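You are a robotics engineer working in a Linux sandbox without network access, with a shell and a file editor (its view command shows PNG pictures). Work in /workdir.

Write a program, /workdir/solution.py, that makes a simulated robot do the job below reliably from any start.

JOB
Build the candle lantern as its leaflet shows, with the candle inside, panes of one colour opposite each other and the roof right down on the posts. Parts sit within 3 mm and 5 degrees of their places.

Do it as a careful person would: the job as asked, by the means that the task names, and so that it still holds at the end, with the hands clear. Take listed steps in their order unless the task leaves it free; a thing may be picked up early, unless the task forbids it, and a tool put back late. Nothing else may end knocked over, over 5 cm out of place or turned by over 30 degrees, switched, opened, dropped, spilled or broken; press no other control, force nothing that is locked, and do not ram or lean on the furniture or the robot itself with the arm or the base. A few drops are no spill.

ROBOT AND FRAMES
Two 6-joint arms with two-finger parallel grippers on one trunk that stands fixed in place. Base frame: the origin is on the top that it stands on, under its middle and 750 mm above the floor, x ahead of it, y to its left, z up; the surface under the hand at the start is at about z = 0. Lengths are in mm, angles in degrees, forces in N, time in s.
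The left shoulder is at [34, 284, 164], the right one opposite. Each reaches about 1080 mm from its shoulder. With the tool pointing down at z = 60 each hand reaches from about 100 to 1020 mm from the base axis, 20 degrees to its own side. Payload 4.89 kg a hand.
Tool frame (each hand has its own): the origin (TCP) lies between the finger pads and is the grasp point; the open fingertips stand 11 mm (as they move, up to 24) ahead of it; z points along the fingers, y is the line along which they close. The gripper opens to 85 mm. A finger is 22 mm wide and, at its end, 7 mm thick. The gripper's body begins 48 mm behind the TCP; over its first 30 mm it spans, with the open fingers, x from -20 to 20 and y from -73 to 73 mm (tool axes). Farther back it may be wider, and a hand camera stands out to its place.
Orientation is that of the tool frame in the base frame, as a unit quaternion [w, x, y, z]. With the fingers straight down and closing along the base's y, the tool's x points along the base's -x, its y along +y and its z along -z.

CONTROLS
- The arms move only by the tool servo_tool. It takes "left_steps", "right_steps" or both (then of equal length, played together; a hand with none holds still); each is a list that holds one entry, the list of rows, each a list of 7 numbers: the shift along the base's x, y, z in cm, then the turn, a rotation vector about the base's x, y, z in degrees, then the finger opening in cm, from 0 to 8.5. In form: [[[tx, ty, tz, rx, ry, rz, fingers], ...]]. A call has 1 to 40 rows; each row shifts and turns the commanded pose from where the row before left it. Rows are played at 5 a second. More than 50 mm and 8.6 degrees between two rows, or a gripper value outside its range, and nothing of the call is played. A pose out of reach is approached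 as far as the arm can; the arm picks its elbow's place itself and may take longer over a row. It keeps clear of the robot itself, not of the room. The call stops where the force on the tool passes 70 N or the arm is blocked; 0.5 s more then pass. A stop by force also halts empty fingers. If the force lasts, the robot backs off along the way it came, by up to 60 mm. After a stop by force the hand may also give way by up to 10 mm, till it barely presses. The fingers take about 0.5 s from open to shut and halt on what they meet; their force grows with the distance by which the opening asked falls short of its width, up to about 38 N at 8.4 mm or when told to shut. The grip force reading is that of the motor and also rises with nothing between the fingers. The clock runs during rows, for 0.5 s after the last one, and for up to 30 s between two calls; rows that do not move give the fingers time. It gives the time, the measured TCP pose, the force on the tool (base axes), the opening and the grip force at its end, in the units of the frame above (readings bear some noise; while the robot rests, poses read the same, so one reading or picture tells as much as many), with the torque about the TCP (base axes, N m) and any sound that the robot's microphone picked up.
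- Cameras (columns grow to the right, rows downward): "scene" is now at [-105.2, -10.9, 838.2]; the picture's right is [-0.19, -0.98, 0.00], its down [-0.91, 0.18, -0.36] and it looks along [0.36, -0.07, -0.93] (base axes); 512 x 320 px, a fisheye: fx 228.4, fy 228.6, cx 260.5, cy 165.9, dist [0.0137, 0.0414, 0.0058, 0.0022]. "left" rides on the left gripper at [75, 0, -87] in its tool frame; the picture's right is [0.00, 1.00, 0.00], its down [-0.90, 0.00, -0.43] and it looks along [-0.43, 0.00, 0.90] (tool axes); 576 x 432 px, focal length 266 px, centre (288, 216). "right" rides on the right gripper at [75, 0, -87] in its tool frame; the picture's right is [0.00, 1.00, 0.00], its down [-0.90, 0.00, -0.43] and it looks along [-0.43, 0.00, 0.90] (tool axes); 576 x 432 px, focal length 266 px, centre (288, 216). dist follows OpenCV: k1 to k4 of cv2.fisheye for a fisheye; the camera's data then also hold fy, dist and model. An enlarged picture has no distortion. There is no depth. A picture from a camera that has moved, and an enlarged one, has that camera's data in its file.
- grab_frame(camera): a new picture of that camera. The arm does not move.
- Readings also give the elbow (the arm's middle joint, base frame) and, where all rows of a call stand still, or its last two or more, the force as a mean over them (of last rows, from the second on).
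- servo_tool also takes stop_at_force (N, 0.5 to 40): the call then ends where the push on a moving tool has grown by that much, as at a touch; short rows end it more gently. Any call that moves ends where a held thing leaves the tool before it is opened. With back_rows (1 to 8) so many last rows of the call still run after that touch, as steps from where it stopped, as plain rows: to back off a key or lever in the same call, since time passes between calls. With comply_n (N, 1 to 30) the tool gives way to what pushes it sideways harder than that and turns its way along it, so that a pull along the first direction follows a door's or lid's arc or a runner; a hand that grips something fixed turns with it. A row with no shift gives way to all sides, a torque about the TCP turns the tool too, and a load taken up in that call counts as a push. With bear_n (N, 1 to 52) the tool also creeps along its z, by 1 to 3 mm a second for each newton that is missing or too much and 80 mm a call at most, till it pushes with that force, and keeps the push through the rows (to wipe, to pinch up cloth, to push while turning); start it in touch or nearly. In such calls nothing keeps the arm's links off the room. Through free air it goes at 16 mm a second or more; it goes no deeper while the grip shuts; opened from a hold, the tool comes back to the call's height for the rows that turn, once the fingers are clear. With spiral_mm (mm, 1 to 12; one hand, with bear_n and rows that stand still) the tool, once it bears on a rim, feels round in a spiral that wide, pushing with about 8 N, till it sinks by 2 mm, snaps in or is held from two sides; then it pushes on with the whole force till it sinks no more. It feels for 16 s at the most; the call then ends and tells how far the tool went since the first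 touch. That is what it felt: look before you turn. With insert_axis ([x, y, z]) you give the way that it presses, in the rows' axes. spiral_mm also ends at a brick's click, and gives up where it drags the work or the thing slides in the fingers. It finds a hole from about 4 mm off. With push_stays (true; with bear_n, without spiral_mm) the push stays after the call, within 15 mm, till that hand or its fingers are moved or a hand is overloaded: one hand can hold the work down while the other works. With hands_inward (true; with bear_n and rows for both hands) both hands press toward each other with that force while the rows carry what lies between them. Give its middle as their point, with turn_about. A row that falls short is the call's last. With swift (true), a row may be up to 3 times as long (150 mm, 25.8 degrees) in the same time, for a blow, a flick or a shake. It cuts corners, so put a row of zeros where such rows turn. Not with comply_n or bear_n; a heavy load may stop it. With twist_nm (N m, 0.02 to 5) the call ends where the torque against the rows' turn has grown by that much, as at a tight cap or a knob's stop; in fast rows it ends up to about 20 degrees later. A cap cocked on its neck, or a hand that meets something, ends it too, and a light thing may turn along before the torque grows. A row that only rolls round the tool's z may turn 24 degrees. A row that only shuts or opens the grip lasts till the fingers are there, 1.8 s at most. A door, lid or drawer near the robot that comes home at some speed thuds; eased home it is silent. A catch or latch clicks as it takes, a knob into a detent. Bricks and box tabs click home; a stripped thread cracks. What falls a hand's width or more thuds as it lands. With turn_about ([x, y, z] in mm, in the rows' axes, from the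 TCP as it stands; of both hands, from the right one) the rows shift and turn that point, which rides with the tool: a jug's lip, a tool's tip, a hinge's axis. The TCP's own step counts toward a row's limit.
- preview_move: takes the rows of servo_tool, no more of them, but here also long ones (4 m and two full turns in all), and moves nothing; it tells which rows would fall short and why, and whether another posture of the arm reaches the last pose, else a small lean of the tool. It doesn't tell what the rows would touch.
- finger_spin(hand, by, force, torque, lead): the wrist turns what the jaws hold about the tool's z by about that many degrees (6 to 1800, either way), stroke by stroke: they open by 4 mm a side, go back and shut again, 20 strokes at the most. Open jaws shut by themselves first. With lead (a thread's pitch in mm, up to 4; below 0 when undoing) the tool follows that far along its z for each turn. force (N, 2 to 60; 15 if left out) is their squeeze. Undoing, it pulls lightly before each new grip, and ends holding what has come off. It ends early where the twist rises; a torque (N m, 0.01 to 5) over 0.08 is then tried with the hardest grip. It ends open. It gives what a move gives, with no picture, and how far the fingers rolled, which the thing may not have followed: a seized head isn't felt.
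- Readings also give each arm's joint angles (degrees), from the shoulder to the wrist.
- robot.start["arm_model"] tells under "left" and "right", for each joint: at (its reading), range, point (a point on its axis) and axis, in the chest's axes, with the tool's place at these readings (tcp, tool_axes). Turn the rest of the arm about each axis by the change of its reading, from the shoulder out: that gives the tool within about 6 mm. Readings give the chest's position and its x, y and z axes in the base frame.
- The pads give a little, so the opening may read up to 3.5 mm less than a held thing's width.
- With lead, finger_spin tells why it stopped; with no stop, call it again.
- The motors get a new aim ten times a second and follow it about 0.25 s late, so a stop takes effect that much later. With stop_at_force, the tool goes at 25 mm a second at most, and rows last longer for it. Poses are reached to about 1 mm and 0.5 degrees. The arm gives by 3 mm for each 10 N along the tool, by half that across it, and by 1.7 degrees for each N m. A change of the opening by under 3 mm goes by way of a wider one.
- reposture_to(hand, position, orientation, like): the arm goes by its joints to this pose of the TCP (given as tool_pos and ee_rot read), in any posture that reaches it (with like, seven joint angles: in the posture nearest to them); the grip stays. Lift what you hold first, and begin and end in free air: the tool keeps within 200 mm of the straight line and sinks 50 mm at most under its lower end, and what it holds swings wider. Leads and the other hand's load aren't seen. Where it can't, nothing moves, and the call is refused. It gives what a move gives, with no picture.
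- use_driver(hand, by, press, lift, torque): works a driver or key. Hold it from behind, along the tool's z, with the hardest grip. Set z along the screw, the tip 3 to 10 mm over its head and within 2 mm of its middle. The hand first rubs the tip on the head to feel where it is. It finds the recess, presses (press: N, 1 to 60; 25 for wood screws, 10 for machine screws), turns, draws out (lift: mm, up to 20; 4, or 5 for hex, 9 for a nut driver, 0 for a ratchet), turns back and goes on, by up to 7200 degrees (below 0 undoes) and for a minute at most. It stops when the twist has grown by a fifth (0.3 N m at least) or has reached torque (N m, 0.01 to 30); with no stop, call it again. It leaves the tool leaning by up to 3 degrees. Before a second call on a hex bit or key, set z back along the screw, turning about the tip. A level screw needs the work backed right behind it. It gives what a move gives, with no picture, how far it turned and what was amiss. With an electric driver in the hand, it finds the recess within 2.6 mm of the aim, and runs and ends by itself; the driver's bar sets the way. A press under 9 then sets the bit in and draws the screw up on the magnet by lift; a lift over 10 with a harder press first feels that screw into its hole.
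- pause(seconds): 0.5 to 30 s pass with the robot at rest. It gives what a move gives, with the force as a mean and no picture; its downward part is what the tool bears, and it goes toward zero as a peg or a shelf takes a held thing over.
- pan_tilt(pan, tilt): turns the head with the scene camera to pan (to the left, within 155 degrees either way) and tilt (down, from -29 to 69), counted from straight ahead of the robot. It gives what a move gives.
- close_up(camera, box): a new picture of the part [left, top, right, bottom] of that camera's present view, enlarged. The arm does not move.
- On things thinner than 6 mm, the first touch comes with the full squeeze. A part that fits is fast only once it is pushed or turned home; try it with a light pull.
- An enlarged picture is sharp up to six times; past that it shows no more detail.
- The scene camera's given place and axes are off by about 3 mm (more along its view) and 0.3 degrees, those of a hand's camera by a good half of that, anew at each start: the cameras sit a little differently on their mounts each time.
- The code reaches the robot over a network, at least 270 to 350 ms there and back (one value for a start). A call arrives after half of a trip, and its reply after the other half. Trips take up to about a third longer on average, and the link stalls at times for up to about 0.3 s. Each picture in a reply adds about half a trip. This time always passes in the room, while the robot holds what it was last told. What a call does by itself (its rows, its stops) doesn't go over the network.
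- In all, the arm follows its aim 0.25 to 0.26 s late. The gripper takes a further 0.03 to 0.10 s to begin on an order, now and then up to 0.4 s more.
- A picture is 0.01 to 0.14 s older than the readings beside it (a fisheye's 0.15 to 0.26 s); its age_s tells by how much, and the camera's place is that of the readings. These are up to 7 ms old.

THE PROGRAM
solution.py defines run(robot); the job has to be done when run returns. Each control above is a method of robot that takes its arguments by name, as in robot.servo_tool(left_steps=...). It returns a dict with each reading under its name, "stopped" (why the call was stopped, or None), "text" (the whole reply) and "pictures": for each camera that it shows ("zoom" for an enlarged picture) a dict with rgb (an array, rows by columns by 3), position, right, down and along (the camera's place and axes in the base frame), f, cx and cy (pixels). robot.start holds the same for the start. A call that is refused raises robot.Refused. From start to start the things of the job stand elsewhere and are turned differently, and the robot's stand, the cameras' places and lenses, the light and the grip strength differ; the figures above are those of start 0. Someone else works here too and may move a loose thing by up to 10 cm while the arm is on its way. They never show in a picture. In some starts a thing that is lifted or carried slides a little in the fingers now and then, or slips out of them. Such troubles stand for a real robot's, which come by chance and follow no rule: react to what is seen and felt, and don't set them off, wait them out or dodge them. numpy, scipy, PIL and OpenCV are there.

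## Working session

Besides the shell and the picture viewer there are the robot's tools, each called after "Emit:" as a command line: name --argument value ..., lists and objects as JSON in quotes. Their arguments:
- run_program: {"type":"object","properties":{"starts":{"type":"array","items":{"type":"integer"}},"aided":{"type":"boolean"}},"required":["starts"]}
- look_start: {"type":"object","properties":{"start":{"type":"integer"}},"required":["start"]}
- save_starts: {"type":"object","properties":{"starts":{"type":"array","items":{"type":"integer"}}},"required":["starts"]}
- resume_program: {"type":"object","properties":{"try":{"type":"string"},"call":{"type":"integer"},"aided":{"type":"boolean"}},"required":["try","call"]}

Start 0 reads:
t: 0.0
left_tool_pos: [525.8, 195.5, 343.5]
left_ee_rot: [0.0, 0.0, 1.0, 0.0]
left_force: [-0.8, -0.1, -0.1]
left_torque: [0.01, 0.0, -0.03]
left_grip_width: 84.9
left_grasp_force: 0.1
left_joint angles: [10.7, 1.0, 0.0, 89.5, 90.5, 90.0, 10.7]
left_elbow: [66.0, 411.3, 589.6]
right_tool_pos: [566.5, -417.9, 296.8]
right_ee_rot: [0.0, 0.0, 1.0, 0.0]
right_force: [0.6, 0.1, -0.5]
right_torque: [-0.03, -0.01, 0.03]
right_grip_width: 85.2
right_grasp_force: 0.0
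right_joint angles: [-15.1, 0.0, 0.0, 97.4, 97.4, 90.0, -15.1]
right_elbow: [60.5, -410.8, 589.3]
chest position: [0.1, -0.2, 163.7]
chest axes: [[1.0, 0.0, 0.0], [0.0, 1.0, 0.0], [0.0, 0.0, 1.0]]
head pan, tilt: [-11.2, 68.8]
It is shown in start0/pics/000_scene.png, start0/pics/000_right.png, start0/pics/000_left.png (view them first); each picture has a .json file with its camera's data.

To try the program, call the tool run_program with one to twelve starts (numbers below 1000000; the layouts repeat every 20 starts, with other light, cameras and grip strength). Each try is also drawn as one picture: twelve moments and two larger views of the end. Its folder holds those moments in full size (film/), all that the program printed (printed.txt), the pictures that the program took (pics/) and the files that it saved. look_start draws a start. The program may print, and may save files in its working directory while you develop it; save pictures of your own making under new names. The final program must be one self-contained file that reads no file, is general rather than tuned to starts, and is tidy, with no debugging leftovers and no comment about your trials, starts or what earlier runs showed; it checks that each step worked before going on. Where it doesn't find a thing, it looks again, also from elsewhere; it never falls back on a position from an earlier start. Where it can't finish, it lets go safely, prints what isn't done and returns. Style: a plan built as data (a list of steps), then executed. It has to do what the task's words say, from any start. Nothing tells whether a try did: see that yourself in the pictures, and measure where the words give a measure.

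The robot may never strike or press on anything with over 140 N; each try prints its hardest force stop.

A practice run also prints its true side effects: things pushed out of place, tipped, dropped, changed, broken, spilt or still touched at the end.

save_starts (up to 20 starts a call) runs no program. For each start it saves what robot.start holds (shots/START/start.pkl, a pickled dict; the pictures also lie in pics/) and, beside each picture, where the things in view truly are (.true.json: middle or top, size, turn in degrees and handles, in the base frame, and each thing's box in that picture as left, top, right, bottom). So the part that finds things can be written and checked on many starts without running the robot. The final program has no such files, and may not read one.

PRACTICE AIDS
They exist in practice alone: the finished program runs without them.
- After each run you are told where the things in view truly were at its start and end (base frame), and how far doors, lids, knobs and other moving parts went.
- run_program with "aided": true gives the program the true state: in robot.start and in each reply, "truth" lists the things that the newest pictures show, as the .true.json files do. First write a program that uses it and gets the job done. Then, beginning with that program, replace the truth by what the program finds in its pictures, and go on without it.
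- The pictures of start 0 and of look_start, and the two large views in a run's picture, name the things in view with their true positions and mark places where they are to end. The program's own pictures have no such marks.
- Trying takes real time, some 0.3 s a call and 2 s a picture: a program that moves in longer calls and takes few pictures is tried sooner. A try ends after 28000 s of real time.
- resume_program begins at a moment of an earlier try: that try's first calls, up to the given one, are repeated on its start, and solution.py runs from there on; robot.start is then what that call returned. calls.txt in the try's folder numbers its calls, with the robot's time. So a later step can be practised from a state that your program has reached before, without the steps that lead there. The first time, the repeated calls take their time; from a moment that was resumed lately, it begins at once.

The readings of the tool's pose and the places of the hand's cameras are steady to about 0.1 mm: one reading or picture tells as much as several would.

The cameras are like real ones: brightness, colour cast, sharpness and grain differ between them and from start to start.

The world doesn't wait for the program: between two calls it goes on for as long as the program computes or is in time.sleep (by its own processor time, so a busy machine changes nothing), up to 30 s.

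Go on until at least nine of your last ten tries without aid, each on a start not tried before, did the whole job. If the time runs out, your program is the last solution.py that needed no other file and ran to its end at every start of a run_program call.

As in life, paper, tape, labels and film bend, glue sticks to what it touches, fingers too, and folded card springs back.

```bash
cd /workdir; ls -laR . | head -50; cat start0/pics/*.json; nproc; free -g; python3 -V
```

```text
.:
total 16
drwxr-xr-x  4 agent agent 4096 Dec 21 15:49 .
drwxr-xr-x 22 root  root  4096 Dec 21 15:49 ..
drwxr-xr-x  2 agent agent 4096 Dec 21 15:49 pics
drwxr-xr-x  3 agent agent 4096 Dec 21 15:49 start0

./pics:
total 8
drwxr-xr-x 2 agent agent 4096 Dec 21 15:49 .
drwxr-xr-x 4 agent agent 4096 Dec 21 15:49 ..

./start0:
total 12
drwxr-xr-x 3 agent agent 4096 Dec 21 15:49 .
drwxr-xr-x 4 agent agent 4096 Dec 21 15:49 ..
drwxr-xr-x 2 agent agent 4096 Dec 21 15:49 pics

./start0/pics:
total 828
drwxr-xr-x 2 agent agent   4096 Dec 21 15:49 .
drwxr-xr-x 3 agent agent   4096 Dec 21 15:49 ..
-rw-r--r-- 1 agent agent    192 Jan  1  1970 000_left.json
-rw-r--r-- 1 agent agent 306225 Jan  1  1970 000_left.png
-rw-r--r-- 1 agent agent    193 Jan  1  1970 000_right.json
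-rw-r--r-- 1 agent agent 274812 Jan  1  1970 000_right.png
-rw-r--r-- 1 agent agent    270 Jan  1  1970 000_scene.json
-rw-r--r-- 1 agent agent 240576 Jan  1  1970 000_scene.png
{"position": [451.4, 195.4, 431.5], "right": [-0.0013, 1.0, 0.0009], "down": [0.9025, 0.0007, 0.4308], "along": [0.4308, 0.0014, -0.9025], "f": 265.7, "cx": 288.0, "cy": 216.0, "age_s": 0.034}{"position": [490.8, -417.8, 384.1], "right": [-0.0009, 1.0, 0.0011], "down": [0.9025, 0.0004, 0.4308], "along": [0.4308, 0.0015, -0.9025], "f": 265.7, "cx": 288.0, "cy": 216.0, "age_s": 0.033}{"position": [-105.2, -10.9, 838.2], "right": [-0.1935, -0.9811, 0.0], "down": [-0.9144, 0.1803, -0.3624], "along": [0.3555, -0.0701, -0.932], "f": 228.4, "cx": 260.5, "cy": 165.9, "fy": 228.6, "dist": [0.0137, 0.0414, 0.0058, 0.0022], "model": "fisheye", "age_s": 0.19}2
               total        used        free      shared  buff/cache   available
Mem:               3           0           3           0           0           3
Swap:              0           0           0
Python 3.13.15
```

View /workdir/start0/pics/000_scene.png

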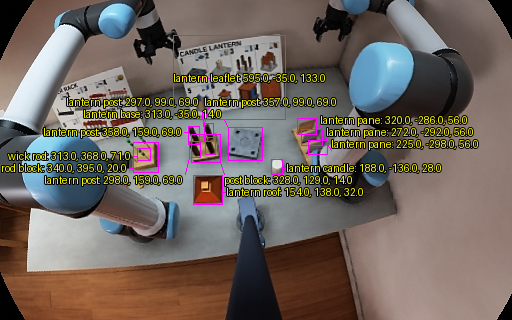

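View /workdir/start0/pics/000_right.png

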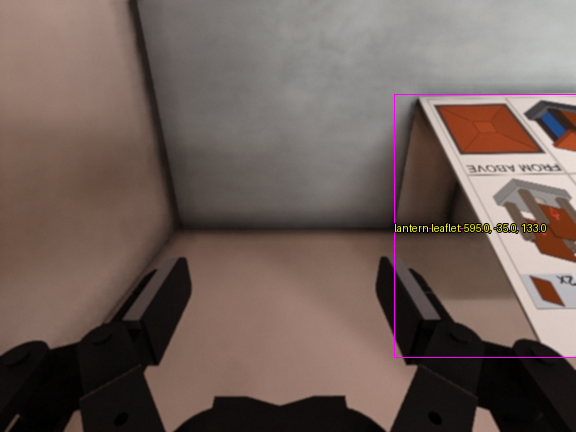

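View /workdir/start0/pics/000_left.png

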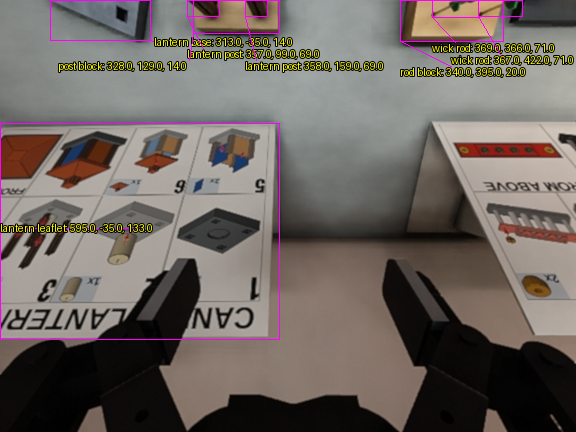

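Emit:
save_starts --starts '[0,1,2,3,4,5,6,7,8,9,10,11,12,13,14,15,16,17,18,19]'

```text
shots/0: start.pkl, pics/000_scene.true.json, pics/000_right.true.json, pics/000_left.true.json
shots/1: start.pkl, pics/000_scene.true.json, pics/000_right.true.json, pics/000_left.true.json
shots/2: start.pkl, pics/000_scene.true.json, pics/000_right.true.json, pics/000_left.true.json
shots/3: start.pkl, pics/000_scene.true.json, pics/000_right.true.json, pics/000_left.true.json
shots/4: start.pkl, pics/000_scene.true.json, pics/000_right.true.json, pics/000_left.true.json
shots/5: start.pkl, pics/000_scene.true.json, pics/000_right.true.json, pics/000_left.true.json
shots/6: start.pkl, pics/000_scene.true.json, pics/000_right.true.json, pics/000_left.true.json
shots/7: start.pkl, pics/000_scene.true.json, pics/000_right.true.json, pics/000_left.true.json
shots/8: start.pkl, pics/000_scene.true.json, pics/000_right.true.json, pics/000_left.true.json
shots/9: start.pkl, pics/000_scene.true.json, pics/000_right.true.json, pics/000_left.true.json
shots/10: start.pkl, pics/000_scene.true.json, pics/000_right.true.json, pics/000_left.true.json
shots/11: start.pkl, pics/000_scene.true.json, pics/000_right.true.json, pics/000_left.true.json
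shots/12: start.pkl, pics/000_scene.true.json, pics/000_right.true.json, pics/000_left.true.json
shots/13: start.pkl, pics/000_scene.true.json, pics/000_right.true.json, pics/000_left.true.json
shots/14: start.pkl, pics/000_scene.true.json, pics/000_right.true.json, pics/000_left.true.json
shots/15: start.pkl, pics/000_scene.true.json, pics/000_right.true.json, pics/000_left.true.json
shots/16: start.pkl, pics/000_scene.true.json, pics/000_right.true.json, pics/000_left.true.json
shots/17: start.pkl, pics/000_scene.true.json, pics/000_right.true.json, pics/000_left.true.json
shots/18: start.pkl, pics/000_scene.true.json, pics/000_right.true.json, pics/000_left.true.json
shots/19: start.pkl, pics/000_scene.true.json, pics/000_right.true.json, pics/000_left.true.json
```

Emit:
look_start --start 1

```text
t: 0.0
left_tool_pos: [474.3, 16.1, 285.5]
left_ee_rot: [0.0, 0.0, 1.0, 0.0]
left_force: [0.0, 0.7, -0.1]
left_torque: [-0.03, 0.0, 0.01]
left_grip_width: 85.1
left_grasp_force: 0.1
left_joint angles: [30.9, 10.1, 0.0, 87.9, 98.0, 90.0, 30.9]
left_elbow: [122.6, 376.6, 582.4]
right_tool_pos: [518.7, -474.7, 277.0]
right_ee_rot: [0.001, 0.0, 1.0, 0.0]
right_force: [0.3, 0.0, 0.2]
right_torque: [0.01, 0.01, -0.01]
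right_grip_width: 85.1
right_grasp_force: 0.1
right_joint angles: [-23.7, -6.0, 0.0, 105.9, 100.0, 90.0, -23.7]
right_elbow: [21.1, -395.7, 589.0]
chest position: [0.0, -0.1, 164.1]
chest axes: [[1.0, 0.0004, 0.0], [-0.0004, 1.0, 0.0], [0.0, 0.0, 1.0]]
head pan, tilt: [11.9, 68.8]
pictures: runs/002_start1/pics/000_scene.png, runs/002_start1/pics/000_right.png, runs/002_start1/pics/000_left.png
```

```bash
cd /workdir; ls shots/0 shots/0/pics; python3 -c "
import json,pickle
for c in ['scene','left','right']:
    d=json.load(open(f'shots/0/pics/000_{c}.true.json'))
    print(c, type(d))
    for t in (d if isinstance(d,list) else d.items()): print(t)
s=pickle.load(open('shots/0/start.pkl','rb'))
for k,v in s.items():
    if k!='pictures': print(k,':',v)
print({k:list(v.keys()) for k,v in s['pictures'].items()})
"
```

```text
shots/0:
pics
start.pkl

shots/0/pics:
000_left.json
000_left.png
000_left.true.json
000_right.json
000_right.png
000_right.true.json
000_scene.json
000_scene.png
000_scene.true.json
scene <class 'dict'>
('time_s', 0.0)
('things', [{'name': 'lantern base', 'centre': [313.0, -35.0, 14.0], 'size': [116.0, 116.0, 28.0], 'yaw': 158.0, 'tilt': 0, 'foot_top_z': [0.0, 28.0], 'box': [228, 127, 262, 160]}, {'name': 'lantern post', 'centre': [357.0, 99.0, 69.0], 'size': [18.0, 18.0, 119.0], 'yaw': -91.0, 'tilt': 0, 'foot_top_z': [9.0, 128.0], 'box': [204, 123, 213, 141]}, {'name': 'lantern post', 'centre': [358.0, 159.0, 69.0], 'size': [18.0, 18.0, 119.0], 'yaw': -91.0, 'tilt': 0, 'foot_top_z': [9.0, 128.0], 'box': [188, 126, 199, 144]}, {'name': 'lantern post', 'centre': [298.0, 159.0, 69.0], 'size': [18.0, 18.0, 119.0], 'yaw': -91.0, 'tilt': 0, 'foot_top_z': [9.0, 128.0], 'box': [189, 141, 200, 157]}, {'name': 'lantern post', 'centre': [297.0, 99.0, 69.0],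 'size': [18.0, 18.0, 119.0], 'yaw': -91.0, 'tilt': 0, 'foot_top_z': [9.0, 128.0], 'box': [205, 137, 215, 154]}, {'name': 'lantern pane', 'centre': [225.0, -298.0, 56.0], 'size': [70.0, 3.0, 96.0], 'yaw': -82.0, 'tilt': 0, 'foot_top_z': [8.0, 104.0], 'box': [308, 140, 327, 154]}, {'name': 'lantern pane', 'centre': [320.0, -286.0, 56.0], 'size': [70.0, 3.0, 96.0], 'yaw': -82.0, 'tilt': 0, 'foot_top_z': [8.0, 104.0], 'box': [297, 118, 316, 134]}, {'name': 'lantern pane', 'centre': [272.0, -292.0, 56.0], 'size': [70.0, 3.0, 96.0], 'yaw': -82.0, 'tilt': 0, 'foot_top_z': [8.0, 104.0], 'box': [301, 129, 322, 145]}, {'name': 'lantern candle', 'centre': [188.0, -136.0, 28.0], 'size': [40.0, 40.0, 55.0], 'yaw': -6.0, 'tilt': 0, 'foot_top_z': [0.0, 55.0], 'box': [271, 159, 282, 174]}, {'name': 'lantern roof', 'centre': [154.0, 138.0, 32.0], 'size': [107.0, 107.0, 64.0], 'yaw': 171.0, 'tilt': 0, 'foot_top_z': [0.0, 64.0], 'box': [193, 175, 222, 204]}, {'name': 'wick rod', 'centre': [369.0, 366.0, 71.0], 'size': [15.0, 15.0, 126.0], 'yaw': 90.0, 'tilt': 1, 'foot_top_z': [8.0, 134.0]}, {'name': 'lantern leaflet', 'centre': [595.0, -35.0, 133.0], 'size': [420.0, 193.0, 265.0], 'yaw': -89.0, 'tilt': 0, 'foot_top_z': [0.0, 265.0], 'box': [173, 35, 285, 119]}, {'name': 'wick rod', 'centre': [313.0, 368.0, 71.0], 'size': [15.0, 15.0, 126.0], 'yaw': 90.0, 'tilt': 1, 'foot_top_z': [8.0, 134.0], 'box': [137, 148, 150, 160]}, {'name': 'wick rod', 'centre': [367.0, 422.0, 71.0], 'size': [15.0, 15.0, 126.0], 'yaw': 90.0, 'tilt': 1, 'foot_top_z': [8.0, 134.0]}, {'name': 'post block', 'centre': [328.0, 129.0, 14.0], 'size': [104.0, 104.0, 28.0], 'yaw': -91.0, 'tilt': 0, 'foot_top_z': [0.0, 28.0], 'box': [191, 134, 220, 162]}, {'name': 'rod block', 'centre': [340.0, 395.0, 20.0], 'size': [100.0, 100.0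, 40.0], 'yaw': -90.0, 'tilt': 0, 'foot_top_z': [0.0, 40.0], 'box': [133, 142, 158, 172]}])
left <class 'dict'>
('time_s', 0.0)
('things', [{'name': 'lantern base', 'centre': [313.0, -35.0, 14.0], 'size': [116.0, 116.0, 28.0], 'yaw': 158.0, 'tilt': 0, 'foot_top_z': [0.0, 28.0], 'box': [50, 0, 150, 40]}, {'name': 'lantern post', 'centre': [357.0, 99.0, 69.0], 'size': [18.0, 18.0, 119.0], 'yaw': -91.0, 'tilt': 0, 'foot_top_z': [9.0, 128.0], 'box': [187, 0, 219, 16]}, {'name': 'lantern post', 'centre': [358.0, 159.0, 69.0], 'size': [18.0, 18.0, 119.0], 'yaw': -91.0, 'tilt': 0, 'foot_top_z': [9.0, 128.0], 'box': [245, 0, 267, 16]}, {'name': 'lantern post', 'centre': [298.0, 159.0, 69.0], 'size': [18.0, 18.0, 119.0], 'yaw': -91.0, 'tilt': 0, 'foot_top_z': [9.0, 128.0]}, {'name': 'lantern post', 'centre': [297.0, 99.0, 69.0], 'size': [18.0, 18.0, 119.0], 'yaw': -91.0, 'tilt': 0, 'foot_top_z': [9.0, 128.0]}, {'name': 'lantern pane', 'centre': [225.0, -298.0, 56.0], 'size': [70.0, 3.0, 96.0], 'yaw': -82.0, 'tilt': 0, 'foot_top_z': [8.0, 104.0]}, {'name': 'lantern pane', 'centre': [320.0, -286.0, 56.0], 'size': [70.0, 3.0, 96.0], 'yaw': -82.0, 'tilt': 0, 'foot_top_z': [8.0, 104.0]}, {'name': 'lantern pane', 'centre': [272.0, -292.0, 56.0], 'size': [70.0, 3.0, 96.0], 'yaw': -82.0, 'tilt': 0, 'foot_top_z': [8.0, 104.0]}, {'name': 'lantern candle', 'centre': [188.0, -136.0, 28.0], 'size': [40.0, 40.0, 55.0], 'yaw': -6.0, 'tilt': 0, 'foot_top_z': [0.0, 55.0]}, {'name': 'lantern roof', 'centre': [154.0, 138.0, 32.0], 'size': [107.0, 107.0, 64.0], 'yaw': 171.0, 'tilt': 0, 'foot_top_z': [0.0, 64.0]}, {'name': 'wick rod', 'centre': [369.0, 366.0, 71.0], 'size': [15.0, 15.0, 126.0], 'yaw': 90.0, 'tilt': 1, 'foot_top_z': [8.0, 134.0], 'box': [432, 0, 478, 17]}, {'name': 'lantern leaflet',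 'centre': [595.0, -35.0, 133.0], 'size': [420.0, 193.0, 265.0], 'yaw': -89.0, 'tilt': 0, 'foot_top_z': [0.0, 265.0], 'box': [0, 123, 279, 339]}, {'name': 'wick rod', 'centre': [313.0, 368.0, 71.0], 'size': [15.0, 15.0, 126.0], 'yaw': 90.0, 'tilt': 1, 'foot_top_z': [8.0, 134.0]}, {'name': 'wick rod', 'centre': [367.0, 422.0, 71.0], 'size': [15.0, 15.0, 126.0], 'yaw': 90.0, 'tilt': 1, 'foot_top_z': [8.0, 134.0], 'box': [478, 0, 522, 16]}, {'name': 'post block', 'centre': [328.0, 129.0, 14.0], 'size': [104.0, 104.0, 28.0], 'yaw': -91.0, 'tilt': 0, 'foot_top_z': [0.0, 28.0], 'box': [193, 0, 279, 33]}, {'name': 'rod block', 'centre': [340.0, 395.0, 20.0], 'size': [100.0, 100.0, 40.0], 'yaw': -90.0, 'tilt': 0, 'foot_top_z': [0.0, 40.0], 'box': [400, 0, 503, 41]}])
right <class 'dict'>
('time_s', 0.0)
('things', [{'name': 'lantern base', 'centre': [313.0, -35.0, 14.0], 'size': [116.0, 116.0, 28.0], 'yaw': 158.0, 'tilt': 0, 'foot_top_z': [0.0, 28.0]}, {'name': 'lantern post', 'centre': [357.0, 99.0, 69.0], 'size': [18.0, 18.0, 119.0], 'yaw': -91.0, 'tilt': 0, 'foot_top_z': [9.0, 128.0]}, {'name': 'lantern post', 'centre': [358.0, 159.0, 69.0], 'size': [18.0, 18.0, 119.0], 'yaw': -91.0, 'tilt': 0, 'foot_top_z': [9.0, 128.0]}, {'name': 'lantern post', 'centre': [298.0, 159.0, 69.0], 'size': [18.0, 18.0, 119.0], 'yaw': -91.0, 'tilt': 0, 'foot_top_z': [9.0, 128.0]}, {'name': 'lantern post', 'centre': [297.0, 99.0, 69.0], 'size': [18.0, 18.0, 119.0], 'yaw': -91.0, 'tilt': 0, 'foot_top_z': [9.0, 128.0]}, {'name': 'lantern pane', 'centre': [225.0, -298.0, 56.0], 'size': [70.0, 3.0, 96.0], 'yaw': -82.0, 'tilt': 0, 'foot_top_z': [8.0, 104.0]}, {'name': 'lantern pane', 'centre': [320.0, -286.0, 56.0], 'size': [70.0, 3.0, 96.0], 'yaw': -82.0, 'tilt': 0, 'foot_top_z': [8.0, 104.0]}, {'name':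 'lantern pane', 'centre': [272.0, -292.0, 56.0], 'size': [70.0, 3.0, 96.0], 'yaw': -82.0, 'tilt': 0, 'foot_top_z': [8.0, 104.0]}, {'name': 'lantern candle', 'centre': [188.0, -136.0, 28.0], 'size': [40.0, 40.0, 55.0], 'yaw': -6.0, 'tilt': 0, 'foot_top_z': [0.0, 55.0]}, {'name': 'lantern roof', 'centre': [154.0, 138.0, 32.0], 'size': [107.0, 107.0, 64.0], 'yaw': 171.0, 'tilt': 0, 'foot_top_z': [0.0, 64.0]}, {'name': 'wick rod', 'centre': [369.0, 366.0, 71.0], 'size': [15.0, 15.0, 126.0], 'yaw': 90.0, 'tilt': 1, 'foot_top_z': [8.0, 134.0]}, {'name': 'lantern leaflet', 'centre': [595.0, -35.0, 133.0], 'size': [420.0, 193.0, 265.0], 'yaw': -89.0, 'tilt': 0, 'foot_top_z': [0.0, 265.0], 'box': [394, 94, 576, 357]}, {'name': 'wick rod', 'centre': [313.0, 368.0, 71.0], 'size': [15.0, 15.0, 126.0], 'yaw': 90.0, 'tilt': 1, 'foot_top_z': [8.0, 134.0]}, {'name': 'wick rod', 'centre': [367.0, 422.0, 71.0], 'size': [15.0, 15.0, 126.0], 'yaw': 90.0, 'tilt': 1, 'foot_top_z': [8.0, 134.0]}, {'name': 'post block', 'centre': [328.0, 129.0, 14.0], 'size': [104.0, 104.0, 28.0], 'yaw': -91.0, 'tilt': 0, 'foot_top_z': [0.0, 28.0]}, {'name': 'rod block', 'centre': [340.0, 395.0, 20.0], 'size': [100.0, 100.0, 40.0], 'yaw': -90.0, 'tilt': 0, 'foot_top_z': [0.0, 40.0]}])
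stopped : None
text : t: 0.0
left_tool_pos: [525.8, 195.5, 343.5]
left_ee_rot: [0.0, 0.0, 1.0, 0.0]
left_force: [-0.8, -0.1, -0.1]
left_torque: [0.01, 0.0, -0.03]
left_grip_width: 84.9
left_grasp_force: 0.1
left_joint angles: [10.7, 1.0, 0.0, 89.5, 90.5, 90.0, 10.7]
left_elbow: [66.0, 411.3, 589.6]
right_tool_pos: [566.5, -417.9, 296.8]
right_ee_rot: [0.0, 0.0, 1.0, 0.0]
right_force: [0.6, 0.1, -0.5]
right_torque: [-0.03, -0.01, 0.03]
right_grip_width: 85.2
right_grasp_force: 0.0
right_joint angles: [-15.1, 0.0, 0.0, 97.4, 97.4, 90.0, -15.1]
right_elbow: [60.5, -410.8, 589.3]
chest position: [0.1, -0.2, 163.7]
chest axes: [[1.0, 0.0, 0.0], [0.0, 1.0, 0.0], [0.0, 0.0, 1.0]]
head pan, tilt: [-11.2, 68.8]
t : 0.0
left_tool_pos : [525.8, 195.5, 343.5]
left_ee_rot : [0.0, 0.0, 1.0, 0.0]
left_force : [-0.8, -0.1, -0.1]
left_torque : [0.01, 0.0, -0.03]
left_grip_width : 84.9
left_grasp_force : 0.1
left_joint angles : [10.7, 1.0, 0.0, 89.5, 90.5, 90.0, 10.7]
left_elbow : [66.0, 411.3, 589.6]
right_tool_pos : [566.5, -417.9, 296.8]
right_ee_rot : [0.0, 0.0, 1.0, 0.0]
right_force : [0.6, 0.1, -0.5]
right_torque : [-0.03, -0.01, 0.03]
right_grip_width : 85.2
right_grasp_force : 0.0
right_joint angles : [-15.1, 0.0, 0.0, 97.4, 97.4, 90.0, -15.1]
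right_elbow : [60.5, -410.8, 589.3]
chest position : [0.1, -0.2, 163.7]
chest axes : [[1.0, 0.0, 0.0], [0.0, 1.0, 0.0], [0.0, 0.0, 1.0]]
head pan, tilt : [-11.2, 68.8]
arm_model : {'left': {'at': [10.69, 0.99, 0.0, 89.54, 90.53, 90.0, 10.69], 'range': [[-170.0, 170.0], [-95.0, 112.0], [0.0, 0.0], [2.0, 164.0], [-66.0, 273.0], [-170.0, 170.0], [-175.0, 175.0]], 'point': [[60.0, 420.0, 0.0], [34.4, 284.4, 0.0], [34.4, 284.4, 0.0], [65.9, 411.8, 425.0], [451.1, 339.1, 421.4], [427.5, 214.3, 421.4], [525.8, 195.7, 321.4]], 'axis': [[0.0, 0.0, -1.0], [0.1855, 0.9827, 0.0], [0.0, 0.0, 0.0], [0.1855, 0.9827, 0.0], [-0.1855, -0.9827, 0.0], [0.9827, -0.1855, 0.0], [0.0, 0.0001, 1.0]], 'slides': [False, False, False, False, False, False, False], 'tcp': [525.8, 195.7, 179.3], 'tool_axes': [[-1.0, 0.0, 0.0], [0.0, 1.0, -0.0001], [0.0, -0.0001, -1.0]]}, 'right': {'at': [-15.1, -0.03, 0.0, 97.41, 97.38, 90.0, -15.1], 'range': [[-170.0, 170.0], [-95.0, 112.0], [0.0, 0.0], [2.0, 164.0], [-66.0, 273.0], [-170.0, 170.0], [-175.0, 175.0]], 'point': [[60.0, -420.0, 0.0], [96.0, -286.8, 0.0], [96.0, -286.8, 0.0], [61.6, -413.2, 425.0], [437.0, -514.5, 374.7], [470.0, -391.9, 374.7], [566.6, -417.9, 274.7]], 'axis': [[0.0, 0.0, 1.0], [0.2606, 0.9655, 0.0], [0.0, 0.0, 0.0], [0.2606, 0.9655, 0.0], [-0.2606, -0.9655, 0.0], [-0.9655, 0.2606, 0.0], [0.0, 0.0001, -1.0]], 'slides': [False, False, False, False, False, False, False], 'tcp': [566.6, -417.9, 132.6], 'tool_axes': [[-1.0, 0.0, 0.0], [0.0, 1.0, 0.0001], [0.0, 0.0001, -1.0]]}}
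{'scene': ['position', 'right', 'down', 'along', 'f', 'cx', 'cy', 'fy', 'dist', 'model', 'age_s', 'rgb'], 'right': ['position', 'right', 'down', 'along', 'f', 'cx', 'cy', 'age_s', 'rgb'], 'left': ['position', 'right', 'down', 'along', 'f', 'cx', 'cy', 'age_s', 'rgb']}
```

View /workdir/runs/002_start1/pics/000_scene.png

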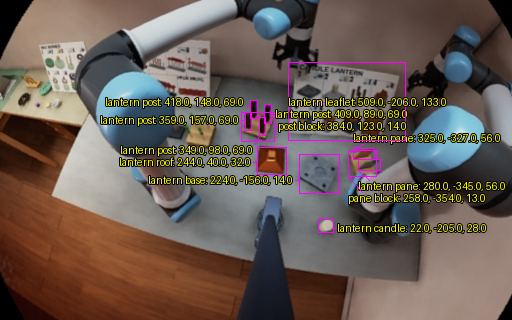

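```bash
cd /workdir; python3 -c "
import json,pickle,numpy as np
from PIL import Image
for k in range(0,20,4):
  M=Image.new('RGB',(2048,1280))
  for j in range(4):
    im=Image.open(f'shots/{k+j}/pics/000_scene.png').resize((1024,640),Image.LANCZOS)
    M.paste(im,((j%2)*1024,(j//2)*640))
  M.save(f'pics/m{k}.png')
for i in range(20):
    s=pickle.load(open(f'shots/{i}/start.pkl','rb'))
    print('---',i,s['left_tool_pos'],s['right_tool_pos'],s['head pan, tilt'],s['pictures']['scene']['position'],s['chest position'])
    seen=set()
    for c in ['scene','left','right']:
        d=json.load(open(f'shots/{i}/pics/000_{c}.true.json'))
        for t in d['things']:
            k=(t['name'],tuple(t['centre']))
            if k in seen: continue
            seen.add(k)
            print('  ',t['name'],[int(x) for x in t['centre']],[int(x) for x in t['size']],t['yaw'],t.get('handles',''))
" > layouts.txt; head -120 layouts.txt
```

```text
--- 0 [525.8, 195.5, 343.5] [566.5, -417.9, 296.8] [-11.2, 68.8] [-105.2  -10.9  838.2] [0.1, -0.2, 163.7]
   lantern base [313, -35, 14] [116, 116, 28] 158.0 
   lantern post [357, 99, 69] [18, 18, 119] -91.0 
   lantern post [358, 159, 69] [18, 18, 119] -91.0 
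   lantern post [298, 159, 69] [18, 18, 119] -91.0 
   lantern post [297, 99, 69] [18, 18, 119] -91.0 
   lantern pane [225, -298, 56] [70, 3, 96] -82.0 
   lantern pane [320, -286, 56] [70, 3, 96] -82.0 
   lantern pane [272, -292, 56] [70, 3, 96] -82.0 
   lantern candle [188, -136, 28] [40, 40, 55] -6.0 
   lantern roof [154, 138, 32] [107, 107, 64] 171.0 
   wick rod [369, 366, 71] [15, 15, 126] 90.0 
   lantern leaflet [595, -35, 133] [420, 193, 265] -89.0 
   wick rod [313, 368, 71] [15, 15, 126] 90.0 
   wick rod [367, 422, 71] [15, 15, 126] 90.0 
   post block [328, 129, 14] [104, 104, 28] -91.0 
   rod block [340, 395, 20] [100, 100, 40] -90.0 
--- 1 [474.3, 16.1, 285.5] [518.7, -474.7, 277.0] [11.9, 68.8] [-105.3   11.5  838.2] [0.0, -0.1, 164.1]
   lantern base [224, -156, 14] [116, 116, 28] 69.0 
   lantern post [409, 89, 69] [18, 18, 119] -99.0 
   lantern post [418, 148, 69] [18, 18, 119] -99.0 
   lantern post [359, 157, 69] [18, 18, 119] -99.0 
   lantern post [349, 98, 69] [18, 18, 119] -99.0 
   lantern pane [325, -327, 56] [70, 3, 96] -67.0 
   lantern pane [280, -345, 56] [70, 3, 96] -67.0 
   lantern candle [22, -205, 28] [40, 40, 55] -174.0 
   lantern roof [244, 40, 32] [107, 107, 64] -174.0 
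   lantern leaflet [509, -206, 133] [420, 193, 265] -81.0 
   post block [384, 123, 14] [104, 104, 28] -99.0 
   pane block [258, -354, 13] [92, 192, 26] -67.0 
--- 2 [558.0, 57.1, 259.1] [522.8, -375.6, 319.6] [13.6, 68.5] [-105.4   13.2  838.4] [-0.1, -0.0, 164.1]
   lantern base [387, -57, 14] [116, 116, 28] 111.0 
   lantern post [402, 104, 69] [18, 18, 119] -80.0 
   lantern post [392, 163, 69] [18, 18, 119] -80.0 
   lantern post [333, 153, 69] [18, 18, 119] -80.0 
   lantern post [343, 94, 69] [18, 18, 119] -80.0 
   lantern pane [310, -305, 56] [70, 3, 96] -116.0 
   lantern pane [354, -326, 56] [70, 3, 96] -116.0 
   lantern pane [440, -367, 56] [70, 3, 96] -116.0 
   lantern pane [397, -346, 56] [70, 3, 96] -116.0 
   lantern candle [200, -170, 28] [40, 40, 55] 65.0 
   lantern roof [174, 33, 32] [107, 107, 64] 38.0 
   lantern leaflet [610, -52, 133] [420, 193, 265] -88.0 
   post block [367, 129, 14] [104, 104, 28] -80.0 
   wick rod [419, 316, 71] [15, 15, 126] 90.0 
   pane block [375, -336, 13] [92, 192, 26] -116.0 
   rod block [390, 345, 20] [100, 100, 40] -90.0 
--- 3 [485.0, 282.0, 303.4] [534.3, -171.8, 248.6] [-11.9, 58.3] [-92.9 -14.1 849.6] [0.1, 0.1, 164.2]
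   lantern base [170, 19, 14] [116, 116, 28] 77.0 
   lantern post [348, 179, 69] [18, 18, 119] -85.0 
   lantern post [343, 239, 69] [18, 18, 119] -85.0 
   lantern post [283, 234, 69] [18, 18, 119] -85.0 
   lantern post [288, 174, 69] [18, 18, 119] -85.0 
   lantern pane [171, -254, 56] [70, 3, 96] -69.0 
   lantern pane [216, -236, 56] [70, 3, 96] -69.0 
   lantern pane [305, -202, 56] [70, 3, 96] -69.0 
   lantern pane [261, -219, 56] [70, 3, 96] -69.0 
   lantern candle [51, -165, 28] [40, 40, 55] 172.0 
   lantern roof [174, 211, 32] [107, 107, 64] 80.0 
   lantern leaflet [463, -86, 133] [420, 193, 265] -91.0 
   wick rod [269, 416, 71] [15, 15, 126] 90.0 
   post block [315, 206, 14] [104, 104, 28] -85.0 
   wick rod [267, 472, 71] [15, 15, 126] 90.0 
   wick rod [213, 418, 71] [15, 15, 126] 90.0 
--- 4 [557.0, 67.4, 350.1] [595.9, -369.3, 283.6] [7.3, 58.4] [-92.1   8.6 849.5] [0.1, 0.1, 163.8]
   lantern base [367, -112, 14] [116, 116, 28] -26.0 
   lantern post [444, 103, 69] [18, 18, 119] -66.0 
   lantern post [420, 158, 69] [18, 18, 119] -66.0 
   lantern post [365, 133, 69] [18, 18, 119] -66.0 
   lantern post [390, 78, 69] [18, 18, 119] -66.0 
   lantern pane [331, -300, 56] [70, 3, 96] -96.0 
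   lantern pane [379, -305, 56] [70, 3, 96] -96.0 
   lantern pane [475, -315, 56] [70, 3, 96] -96.0 
   lantern pane [427, -310, 56] [70, 3, 96] -96.0 
   lantern candle [240, -192, 28] [40, 40, 55] -146.0 
   lantern roof [231, 112, 32] [107, 107, 64] -84.0 
   lantern leaflet [643, -101, 133] [420, 193, 265] -88.0 
   pane block [403, -307, 13] [92, 192, 26] -96.0 
   post block [405, 118, 14] [104, 104, 28] -66.0 
   wick rod [419, 316, 71] [15, 15, 126] 90.0 
   wick rod [417, 372, 71] [15, 15, 126] 90.0 
--- 5 [528.6, 188.2, 292.4] [513.0, -227.4, 331.0] [26.3, 62.7] [-103.1   28.1  844.5] [0.1, -0.0, 163.8]
   lantern base [402, -76, 14] [116, 116, 28] -9.0 
   lantern post [401, 164, 69] [18, 18, 119] -127.0 
   lantern post [437, 212, 69] [18, 18, 119] -127.0 
   lantern post [388, 248, 69] [18, 18, 119] -127.0 
   lantern post [353, 200, 69] [18, 18, 119] -127.0 
   lantern pane [273, -253, 56] [70, 3, 96] -78.0 
   lantern pane [320, -243, 56] [70, 3, 96] -78.0 
   lantern pane [414, -223, 56] [70, 3, 96] -78.0 
   lantern pane [367, -233, 56] [70, 3, 96] -78.0 
   lantern candle [166, -104, 28] [40, 40, 55] -80.0 
   lantern roof [102, 112, 32] [107, 107, 64] -1.0 
   lantern leaflet [587, -10, 133] [420, 193, 265] -91.0 
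   post block [395, 206, 14] [104, 104, 28] -127.0 
   pane block [343, -238, 13] [92, 192, 26] -78.0 
   rod block [340, 445, 20] [100, 100, 40] -90.0 
--- 6 [598.1, 242.4, 339.1] [514.8, -222.7, 294.7] [18.6, 68.1] [-106.1   18.1  838.9] [-0.1, -0.0, 164.1]
   lantern base [311, 25, 14] [116, 116, 28] -13.0 
   lantern post [410, 225, 69] [18, 18, 119] -59.0 
   lantern post [379, 277, 69] [18, 18, 119] -59.0 
   lantern post [328, 245, 69] [18, 18, 119] -59.0 
   lantern post [359, 194, 69] [18, 18, 119] -59.0 
   lantern pane [334, -231, 56] [70, 3, 96] -96.0 
   lantern pane [382, -236, 56] [70, 3, 96] -96.0 
   lantern pane [477, -246, 56] [70, 3, 96] -96.0 
   lantern pane [429, -241, 56] [70, 3, 96] -96.0 
   lantern candle [251, -95, 28] [40, 40, 55] 119.0 
   lantern roof [148, 70, 32] [107, 107, 64] 106.0 
   pane block [405, -238, 13] [92, 192, 26] -96.0 
   lantern leaflet [625, -25, 133] [420, 193, 265] -89.0 
   post block [369, 235, 14] [104, 104, 28] -59.0 
   rod block [390, 445, 20] [100, 100, 40] -90.0 
--- 7 [532.1, 177.4, 251.1] [503.7, -247.2, 319.0] [-5.1, 68.8] [-104.3   -5.   838.2] [-0.1, -0.1, 164.1]
   lantern base [284, -32, 14] [116, 116, 28] 49.0 
   lantern post [413, 101, 69] [18, 18, 119] -112.0 
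   lantern post [436, 156, 69] [18, 18, 119] -112.0 
   lantern post [380, 179, 69] [18, 18, 119] -112.0 
   lantern post [358, 123, 69] [18, 18, 119] -112.0 
   lantern pane [288, -209, 56] [70, 3, 96] -125.0 
```

View /workdir/pics/m0.png

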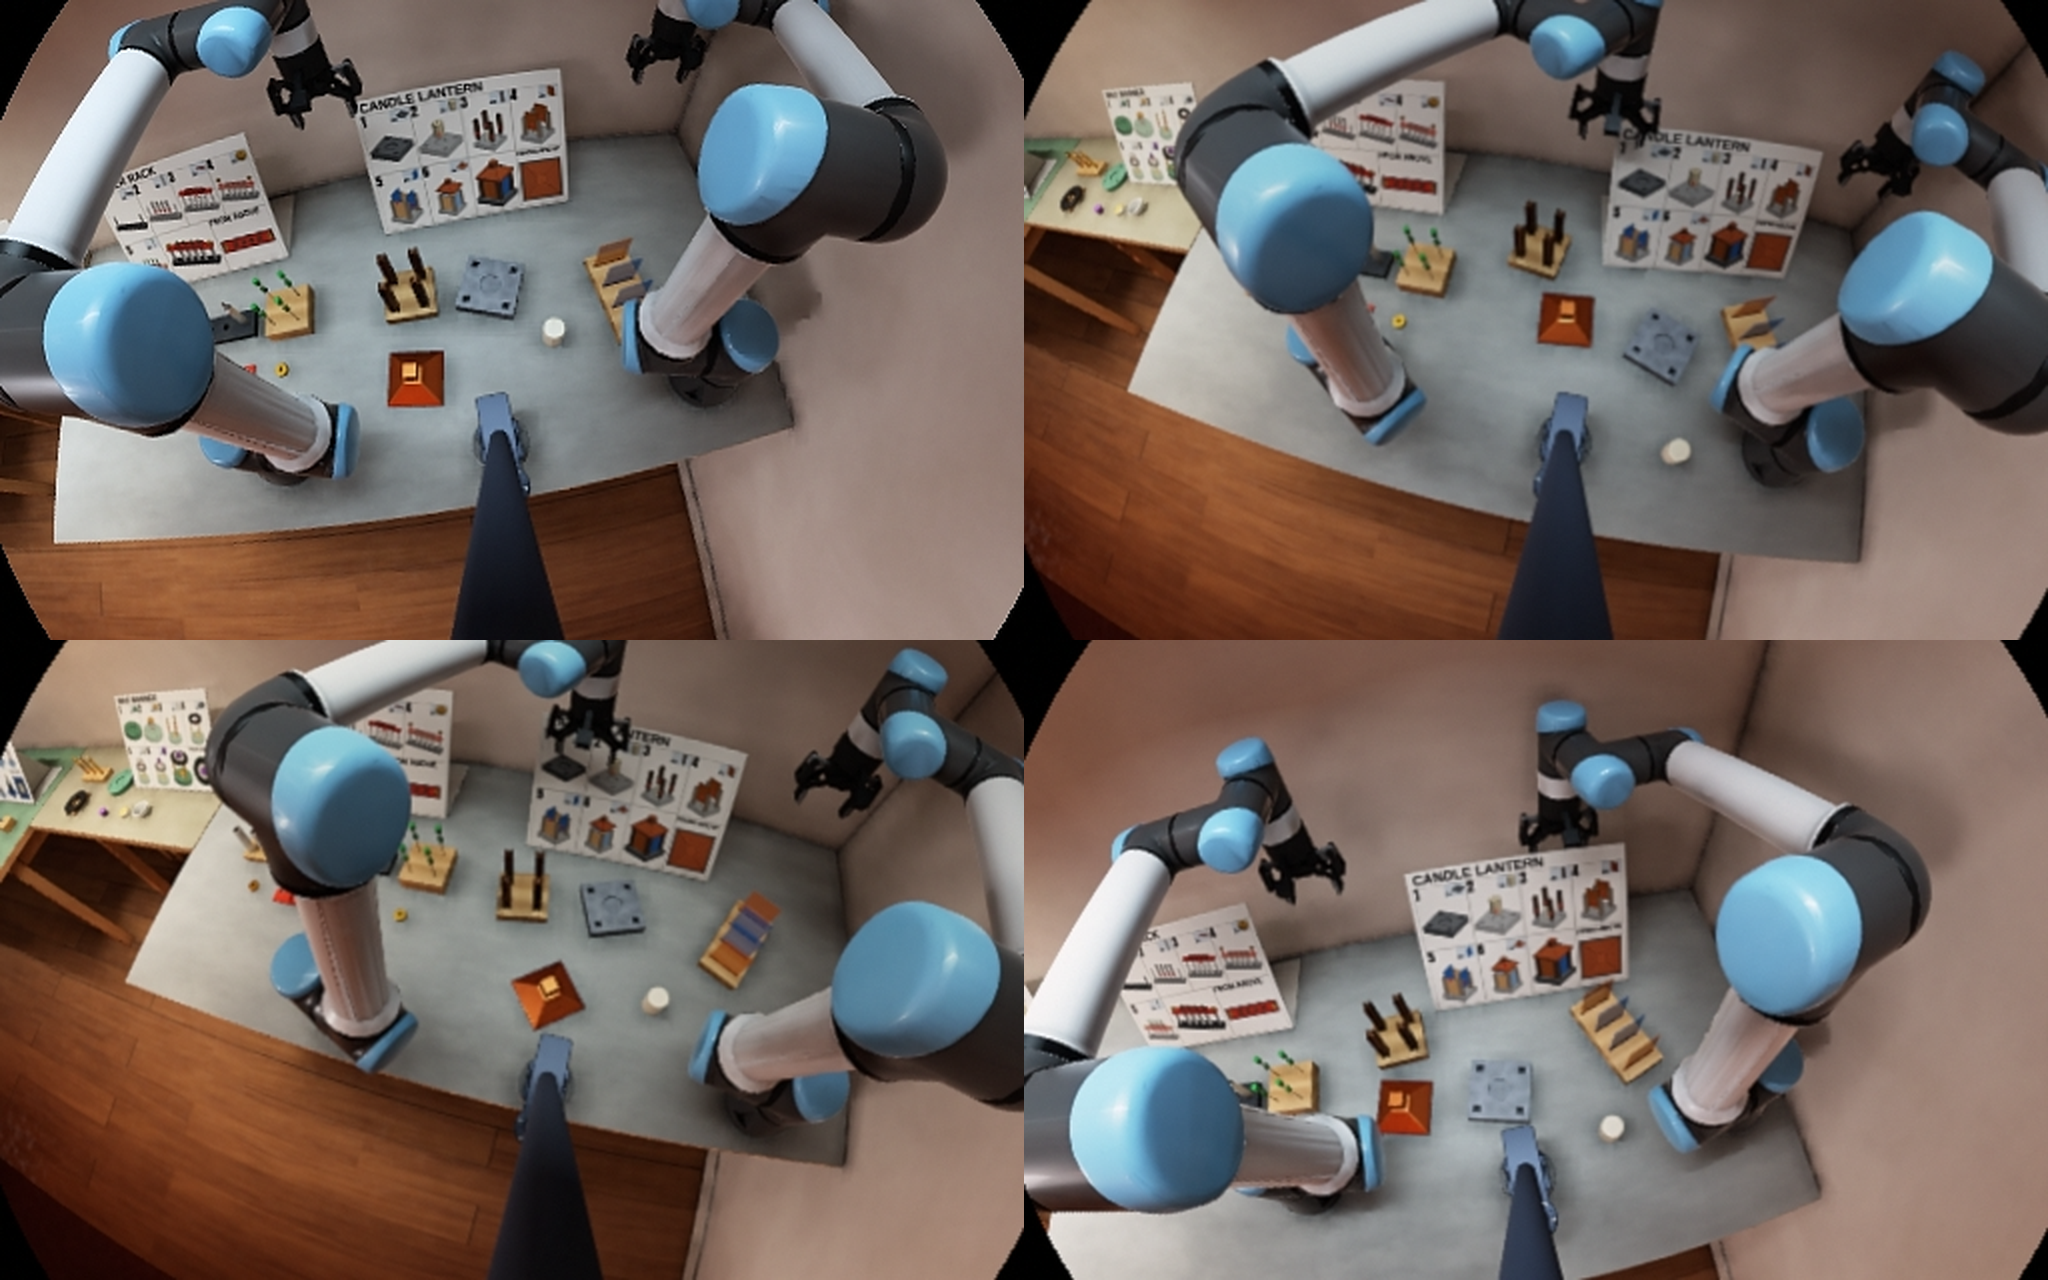

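```bash
cd /workdir; python3 -c "
import json,pickle,numpy as np
for i in range(20):
    s=pickle.load(open(f'shots/{i}/start.pkl','rb'))
    d={}
    for c in ['scene','left','right']:
        for t in json.load(open(f'shots/{i}/pics/000_{c}.true.json'))['things']:
            d.setdefault(t['name'],{})[tuple(t['centre'])]=t
    o=f'{i:2d} '
    for n in ['lantern base','lantern candle','lantern roof','post block','pane block','lantern leaflet','rod block']:
        if n in d:
            t=list(d[n].values())[0]; o+=f\"{n.split()[-1][:4] if 'lan' in n else n[:4]}({t['centre'][0]:.0f},{t['centre'][1]:.0f},{t['yaw']:.0f}) \"
        else: o+=n[:4]+'? '
    print(o, 'np',len(d.get('lantern pane',[])), set(d)-{'lantern base','lantern candle','lantern roof','post block','pane block','lantern leaflet','rod block','lantern pane','lantern post','wick rod'})
    print('     ',s['left_tool_pos'],s['right_tool_pos'],s['head pan, tilt'],{n:list(v.values())[0]['size'] for n,v in d.items() if n.startswith('lantern') and i in (1,9,15)})
"
cat > solution.py <<'E'
import numpy as np
from PIL import Image
def run(robot):
    def cu(cam, box):
        r = robot.close_up(camera=cam, box=box)
        p = r['pictures']['zoom']
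        print(box, p['rgb'].shape, {k:v for k,v in p.items() if k!='rgb'})
    print(robot.start['text'])
    cu('scene',[170,30,290,120])
    cu('scene',[175,50,235,90])
    cu('scene',[225,42,285,82])
    cu('scene',[182,80,242,120])
    cu('scene',[230,70,290,110])
    cu('scene',[180,115,270,205])
    cu('scene',[270,110,340,180])
    cu('left',[0,115,140,260])
    cu('left',[140,115,280,260])
    r=robot.grab_frame(camera='left')
    print(r['text'])
    print(r.keys())
E
```

```text
 0 base(313,-35,158) cand(188,-136,-6) roof(154,138,171) post(328,129,-91) pane? leaf(595,-35,-89) rod (340,395,-90)  np 3 set()
      [525.8, 195.5, 343.5] [566.5, -417.9, 296.8] [-11.2, 68.8] {}
 1 base(224,-156,69) cand(22,-205,-174) roof(244,40,-174) post(384,123,-99) pane(258,-354,-67) leaf(509,-206,-81) rod ?  np 2 set()
      [474.3, 16.1, 285.5] [518.7, -474.7, 277.0] [11.9, 68.8] {'lantern base': [116.0, 116.0, 28.0], 'lantern post': [18.0, 18.0, 119.0], 'lantern pane': [70.0, 3.0, 96.0], 'lantern candle': [40.0, 40.0, 55.0], 'lantern roof': [107.0, 107.0, 64.0], 'lantern leaflet': [420.0, 193.0, 265.0]}
 2 base(387,-57,111) cand(200,-170,65) roof(174,33,38) post(367,129,-80) pane(375,-336,-116) leaf(610,-52,-88) rod (390,345,-90)  np 4 set()
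      [558.0, 57.1, 259.1] [522.8, -375.6, 319.6] [13.6, 68.5] {}
 3 base(170,19,77) cand(51,-165,172) roof(174,211,80) post(315,206,-85) pane? leaf(463,-86,-91) rod ?  np 4 set()
      [485.0, 282.0, 303.4] [534.3, -171.8, 248.6] [-11.9, 58.3] {}
 4 base(367,-112,-26) cand(240,-192,-146) roof(231,112,-84) post(405,118,-66) pane(403,-307,-96) leaf(643,-101,-88) rod ?  np 4 set()
      [557.0, 67.4, 350.1] [595.9, -369.3, 283.6] [7.3, 58.4] {}
 5 base(402,-76,-9) cand(166,-104,-80) roof(102,112,-1) post(395,206,-127) pane(343,-238,-78) leaf(587,-10,-91) rod (340,445,-90)  np 4 set()
      [528.6, 188.2, 292.4] [513.0, -227.4, 331.0] [26.3, 62.7] {}
 6 base(311,25,-13) cand(251,-95,119) roof(148,70,106) post(369,235,-59) pane(405,-238,-96) leaf(625,-25,-89) rod (390,445,-90)  np 4 set()
      [598.1, 242.4, 339.1] [514.8, -222.7, 294.7] [18.6, 68.1] {}
 7 base(284,-32,49) cand(160,-69,-28) roof(143,151,-58) post(397,140,-112) pane(348,-251,-125) leaf(585,-56,-92) rod (340,445,-90)  np 4 set()
      [532.1, 177.4, 251.1] [503.7, -247.2, 319.0] [-5.1, 68.8] {}
 8 base(289,-70,4) cand(143,-149,76) roof(182,98,-7) post(389,175,-97) pane(265,-298,-63) leaf(542,-173,-76) rod ?  np 4 set()
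      [579.5, 138.5, 331.4] [540.0, -297.8, 354.1] [-18.1, 68.8] {}
 9 base(412,-20,141) cand(195,-4,58) roof(210,226,-60) post? pane? leaf(623,13,-85) rod ?  np 4 set()
      [474.7, 299.1, 307.7] [571.8, -178.1, 312.5] [21.3, 54.7] {'lantern base': [116.0, 116.0, 28.0], 'lantern post': [18.0, 18.0, 119.0], 'lantern pane': [70.0, 3.0, 96.0], 'lantern candle': [40.0, 40.0, 55.0], 'lantern roof': [107.0, 107.0, 64.0], 'lantern leaflet': [420.0, 193.0, 265.0]}
10 base(264,-40,-60) cand(80,-68,102) roof(55,129,166) post(254,135,-88) pane(245,-250,-97) leaf(473,-30,-93) rod ?  np 4 set()
      [521.7, 206.3, 285.1] [469.9, -306.7, 272.2] [-29.5, 65.8] {}
11 base(219,-89,-140) cand(119,-227,-38) roof(170,167,-106) post(327,108,-93) pane(298,-260,-89) leaf(516,-86,-88) rod ?  np 4 set()
      [549.8, 112.1, 290.3] [445.7, -340.6, 304.0] [19.4, 68.8] {}
12 base(369,-26,-123) cand(122,-96,-124) roof(87,136,121) post(371,222,-87) pane? leaf(597,-59,-92) rod ?  np 4 set()
      [527.1, 192.0, 274.5] [599.1, -270.4, 281.0] [-24.3, 57.0] {}
13 base(418,-29,152) cand(259,19,30) roof(139,91,-149) post(418,240,-68) pane(347,-222,-99) leaf(629,-81,-86) rod (390,445,-90)  np 4 set()
      [614.7, 241.7, 307.6] [513.3, -226.4, 299.5] [33.5, 68.8] {}
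14 base(394,-44,171) cand(283,-120,62) roof(207,38,132) post(423,154,-93) pane(308,-216,-87) leaf(612,-38,-89) rod (390,445,-90)  np 4 set()
      [604.4, 175.7, 247.8] [530.5, -294.3, 338.5] [28.1, 57.0] {}
15 base(373,-24,-100) cand(215,-26,-67) roof(189,146,103) post(431,142,-83) pane(333,-254,-88) leaf(620,-23,-87) rod (390,445,-90)  np 4 set()
      [537.3, 162.6, 254.3] [508.3, -237.8, 244.7] [-2.7, 57.1] {'lantern base': [116.0, 116.0, 28.0], 'lantern post': [18.0, 18.0, 119.0], 'lantern pane': [70.0, 3.0, 96.0], 'lantern candle': [40.0, 40.0, 55.0], 'lantern roof': [107.0, 107.0, 64.0], 'lantern leaflet': [420.0, 193.0, 265.0]}
16 base(401,-282,144) cand(223,-273,58) roof(93,-236,100) post(423,-80,-93) pane? leaf(619,-227,-88) rod (390,145,-90)  np 4 set()
      [559.7, -38.6, 305.1] [310.0, -771.6, 300.2] [-36.9, 68.8] {}
17 base(426,-249,-86) cand(264,-285,-141) roof(109,-153,-57) post(405,-39,-69) pane(306,-444,-108) leaf(631,-220,-92) rod (390,245,-90)  np 3 set()
      [561.0, -1.4, 343.6] [429.1, -539.5, 343.3] [-8.7, 68.8] {}
18 base(370,15,-39) cand(349,-121,-49) roof(144,96,20) post(436,190,-98) pane(329,-243,-74) leaf(635,55,-91) rod ?  np 4 set()
      [524.6, 199.0, 317.0] [501.9, -250.6, 339.7] [11.1, 58.0] {}
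19 base(406,-39,-124) cand(275,-37,75) roof(184,164,76) post? pane? leaf(629,107,-89) rod ?  np 4 set()
      [586.7, 337.4, 343.4] [634.1, -260.2, 300.8] [-20.6, 68.8] {}
```

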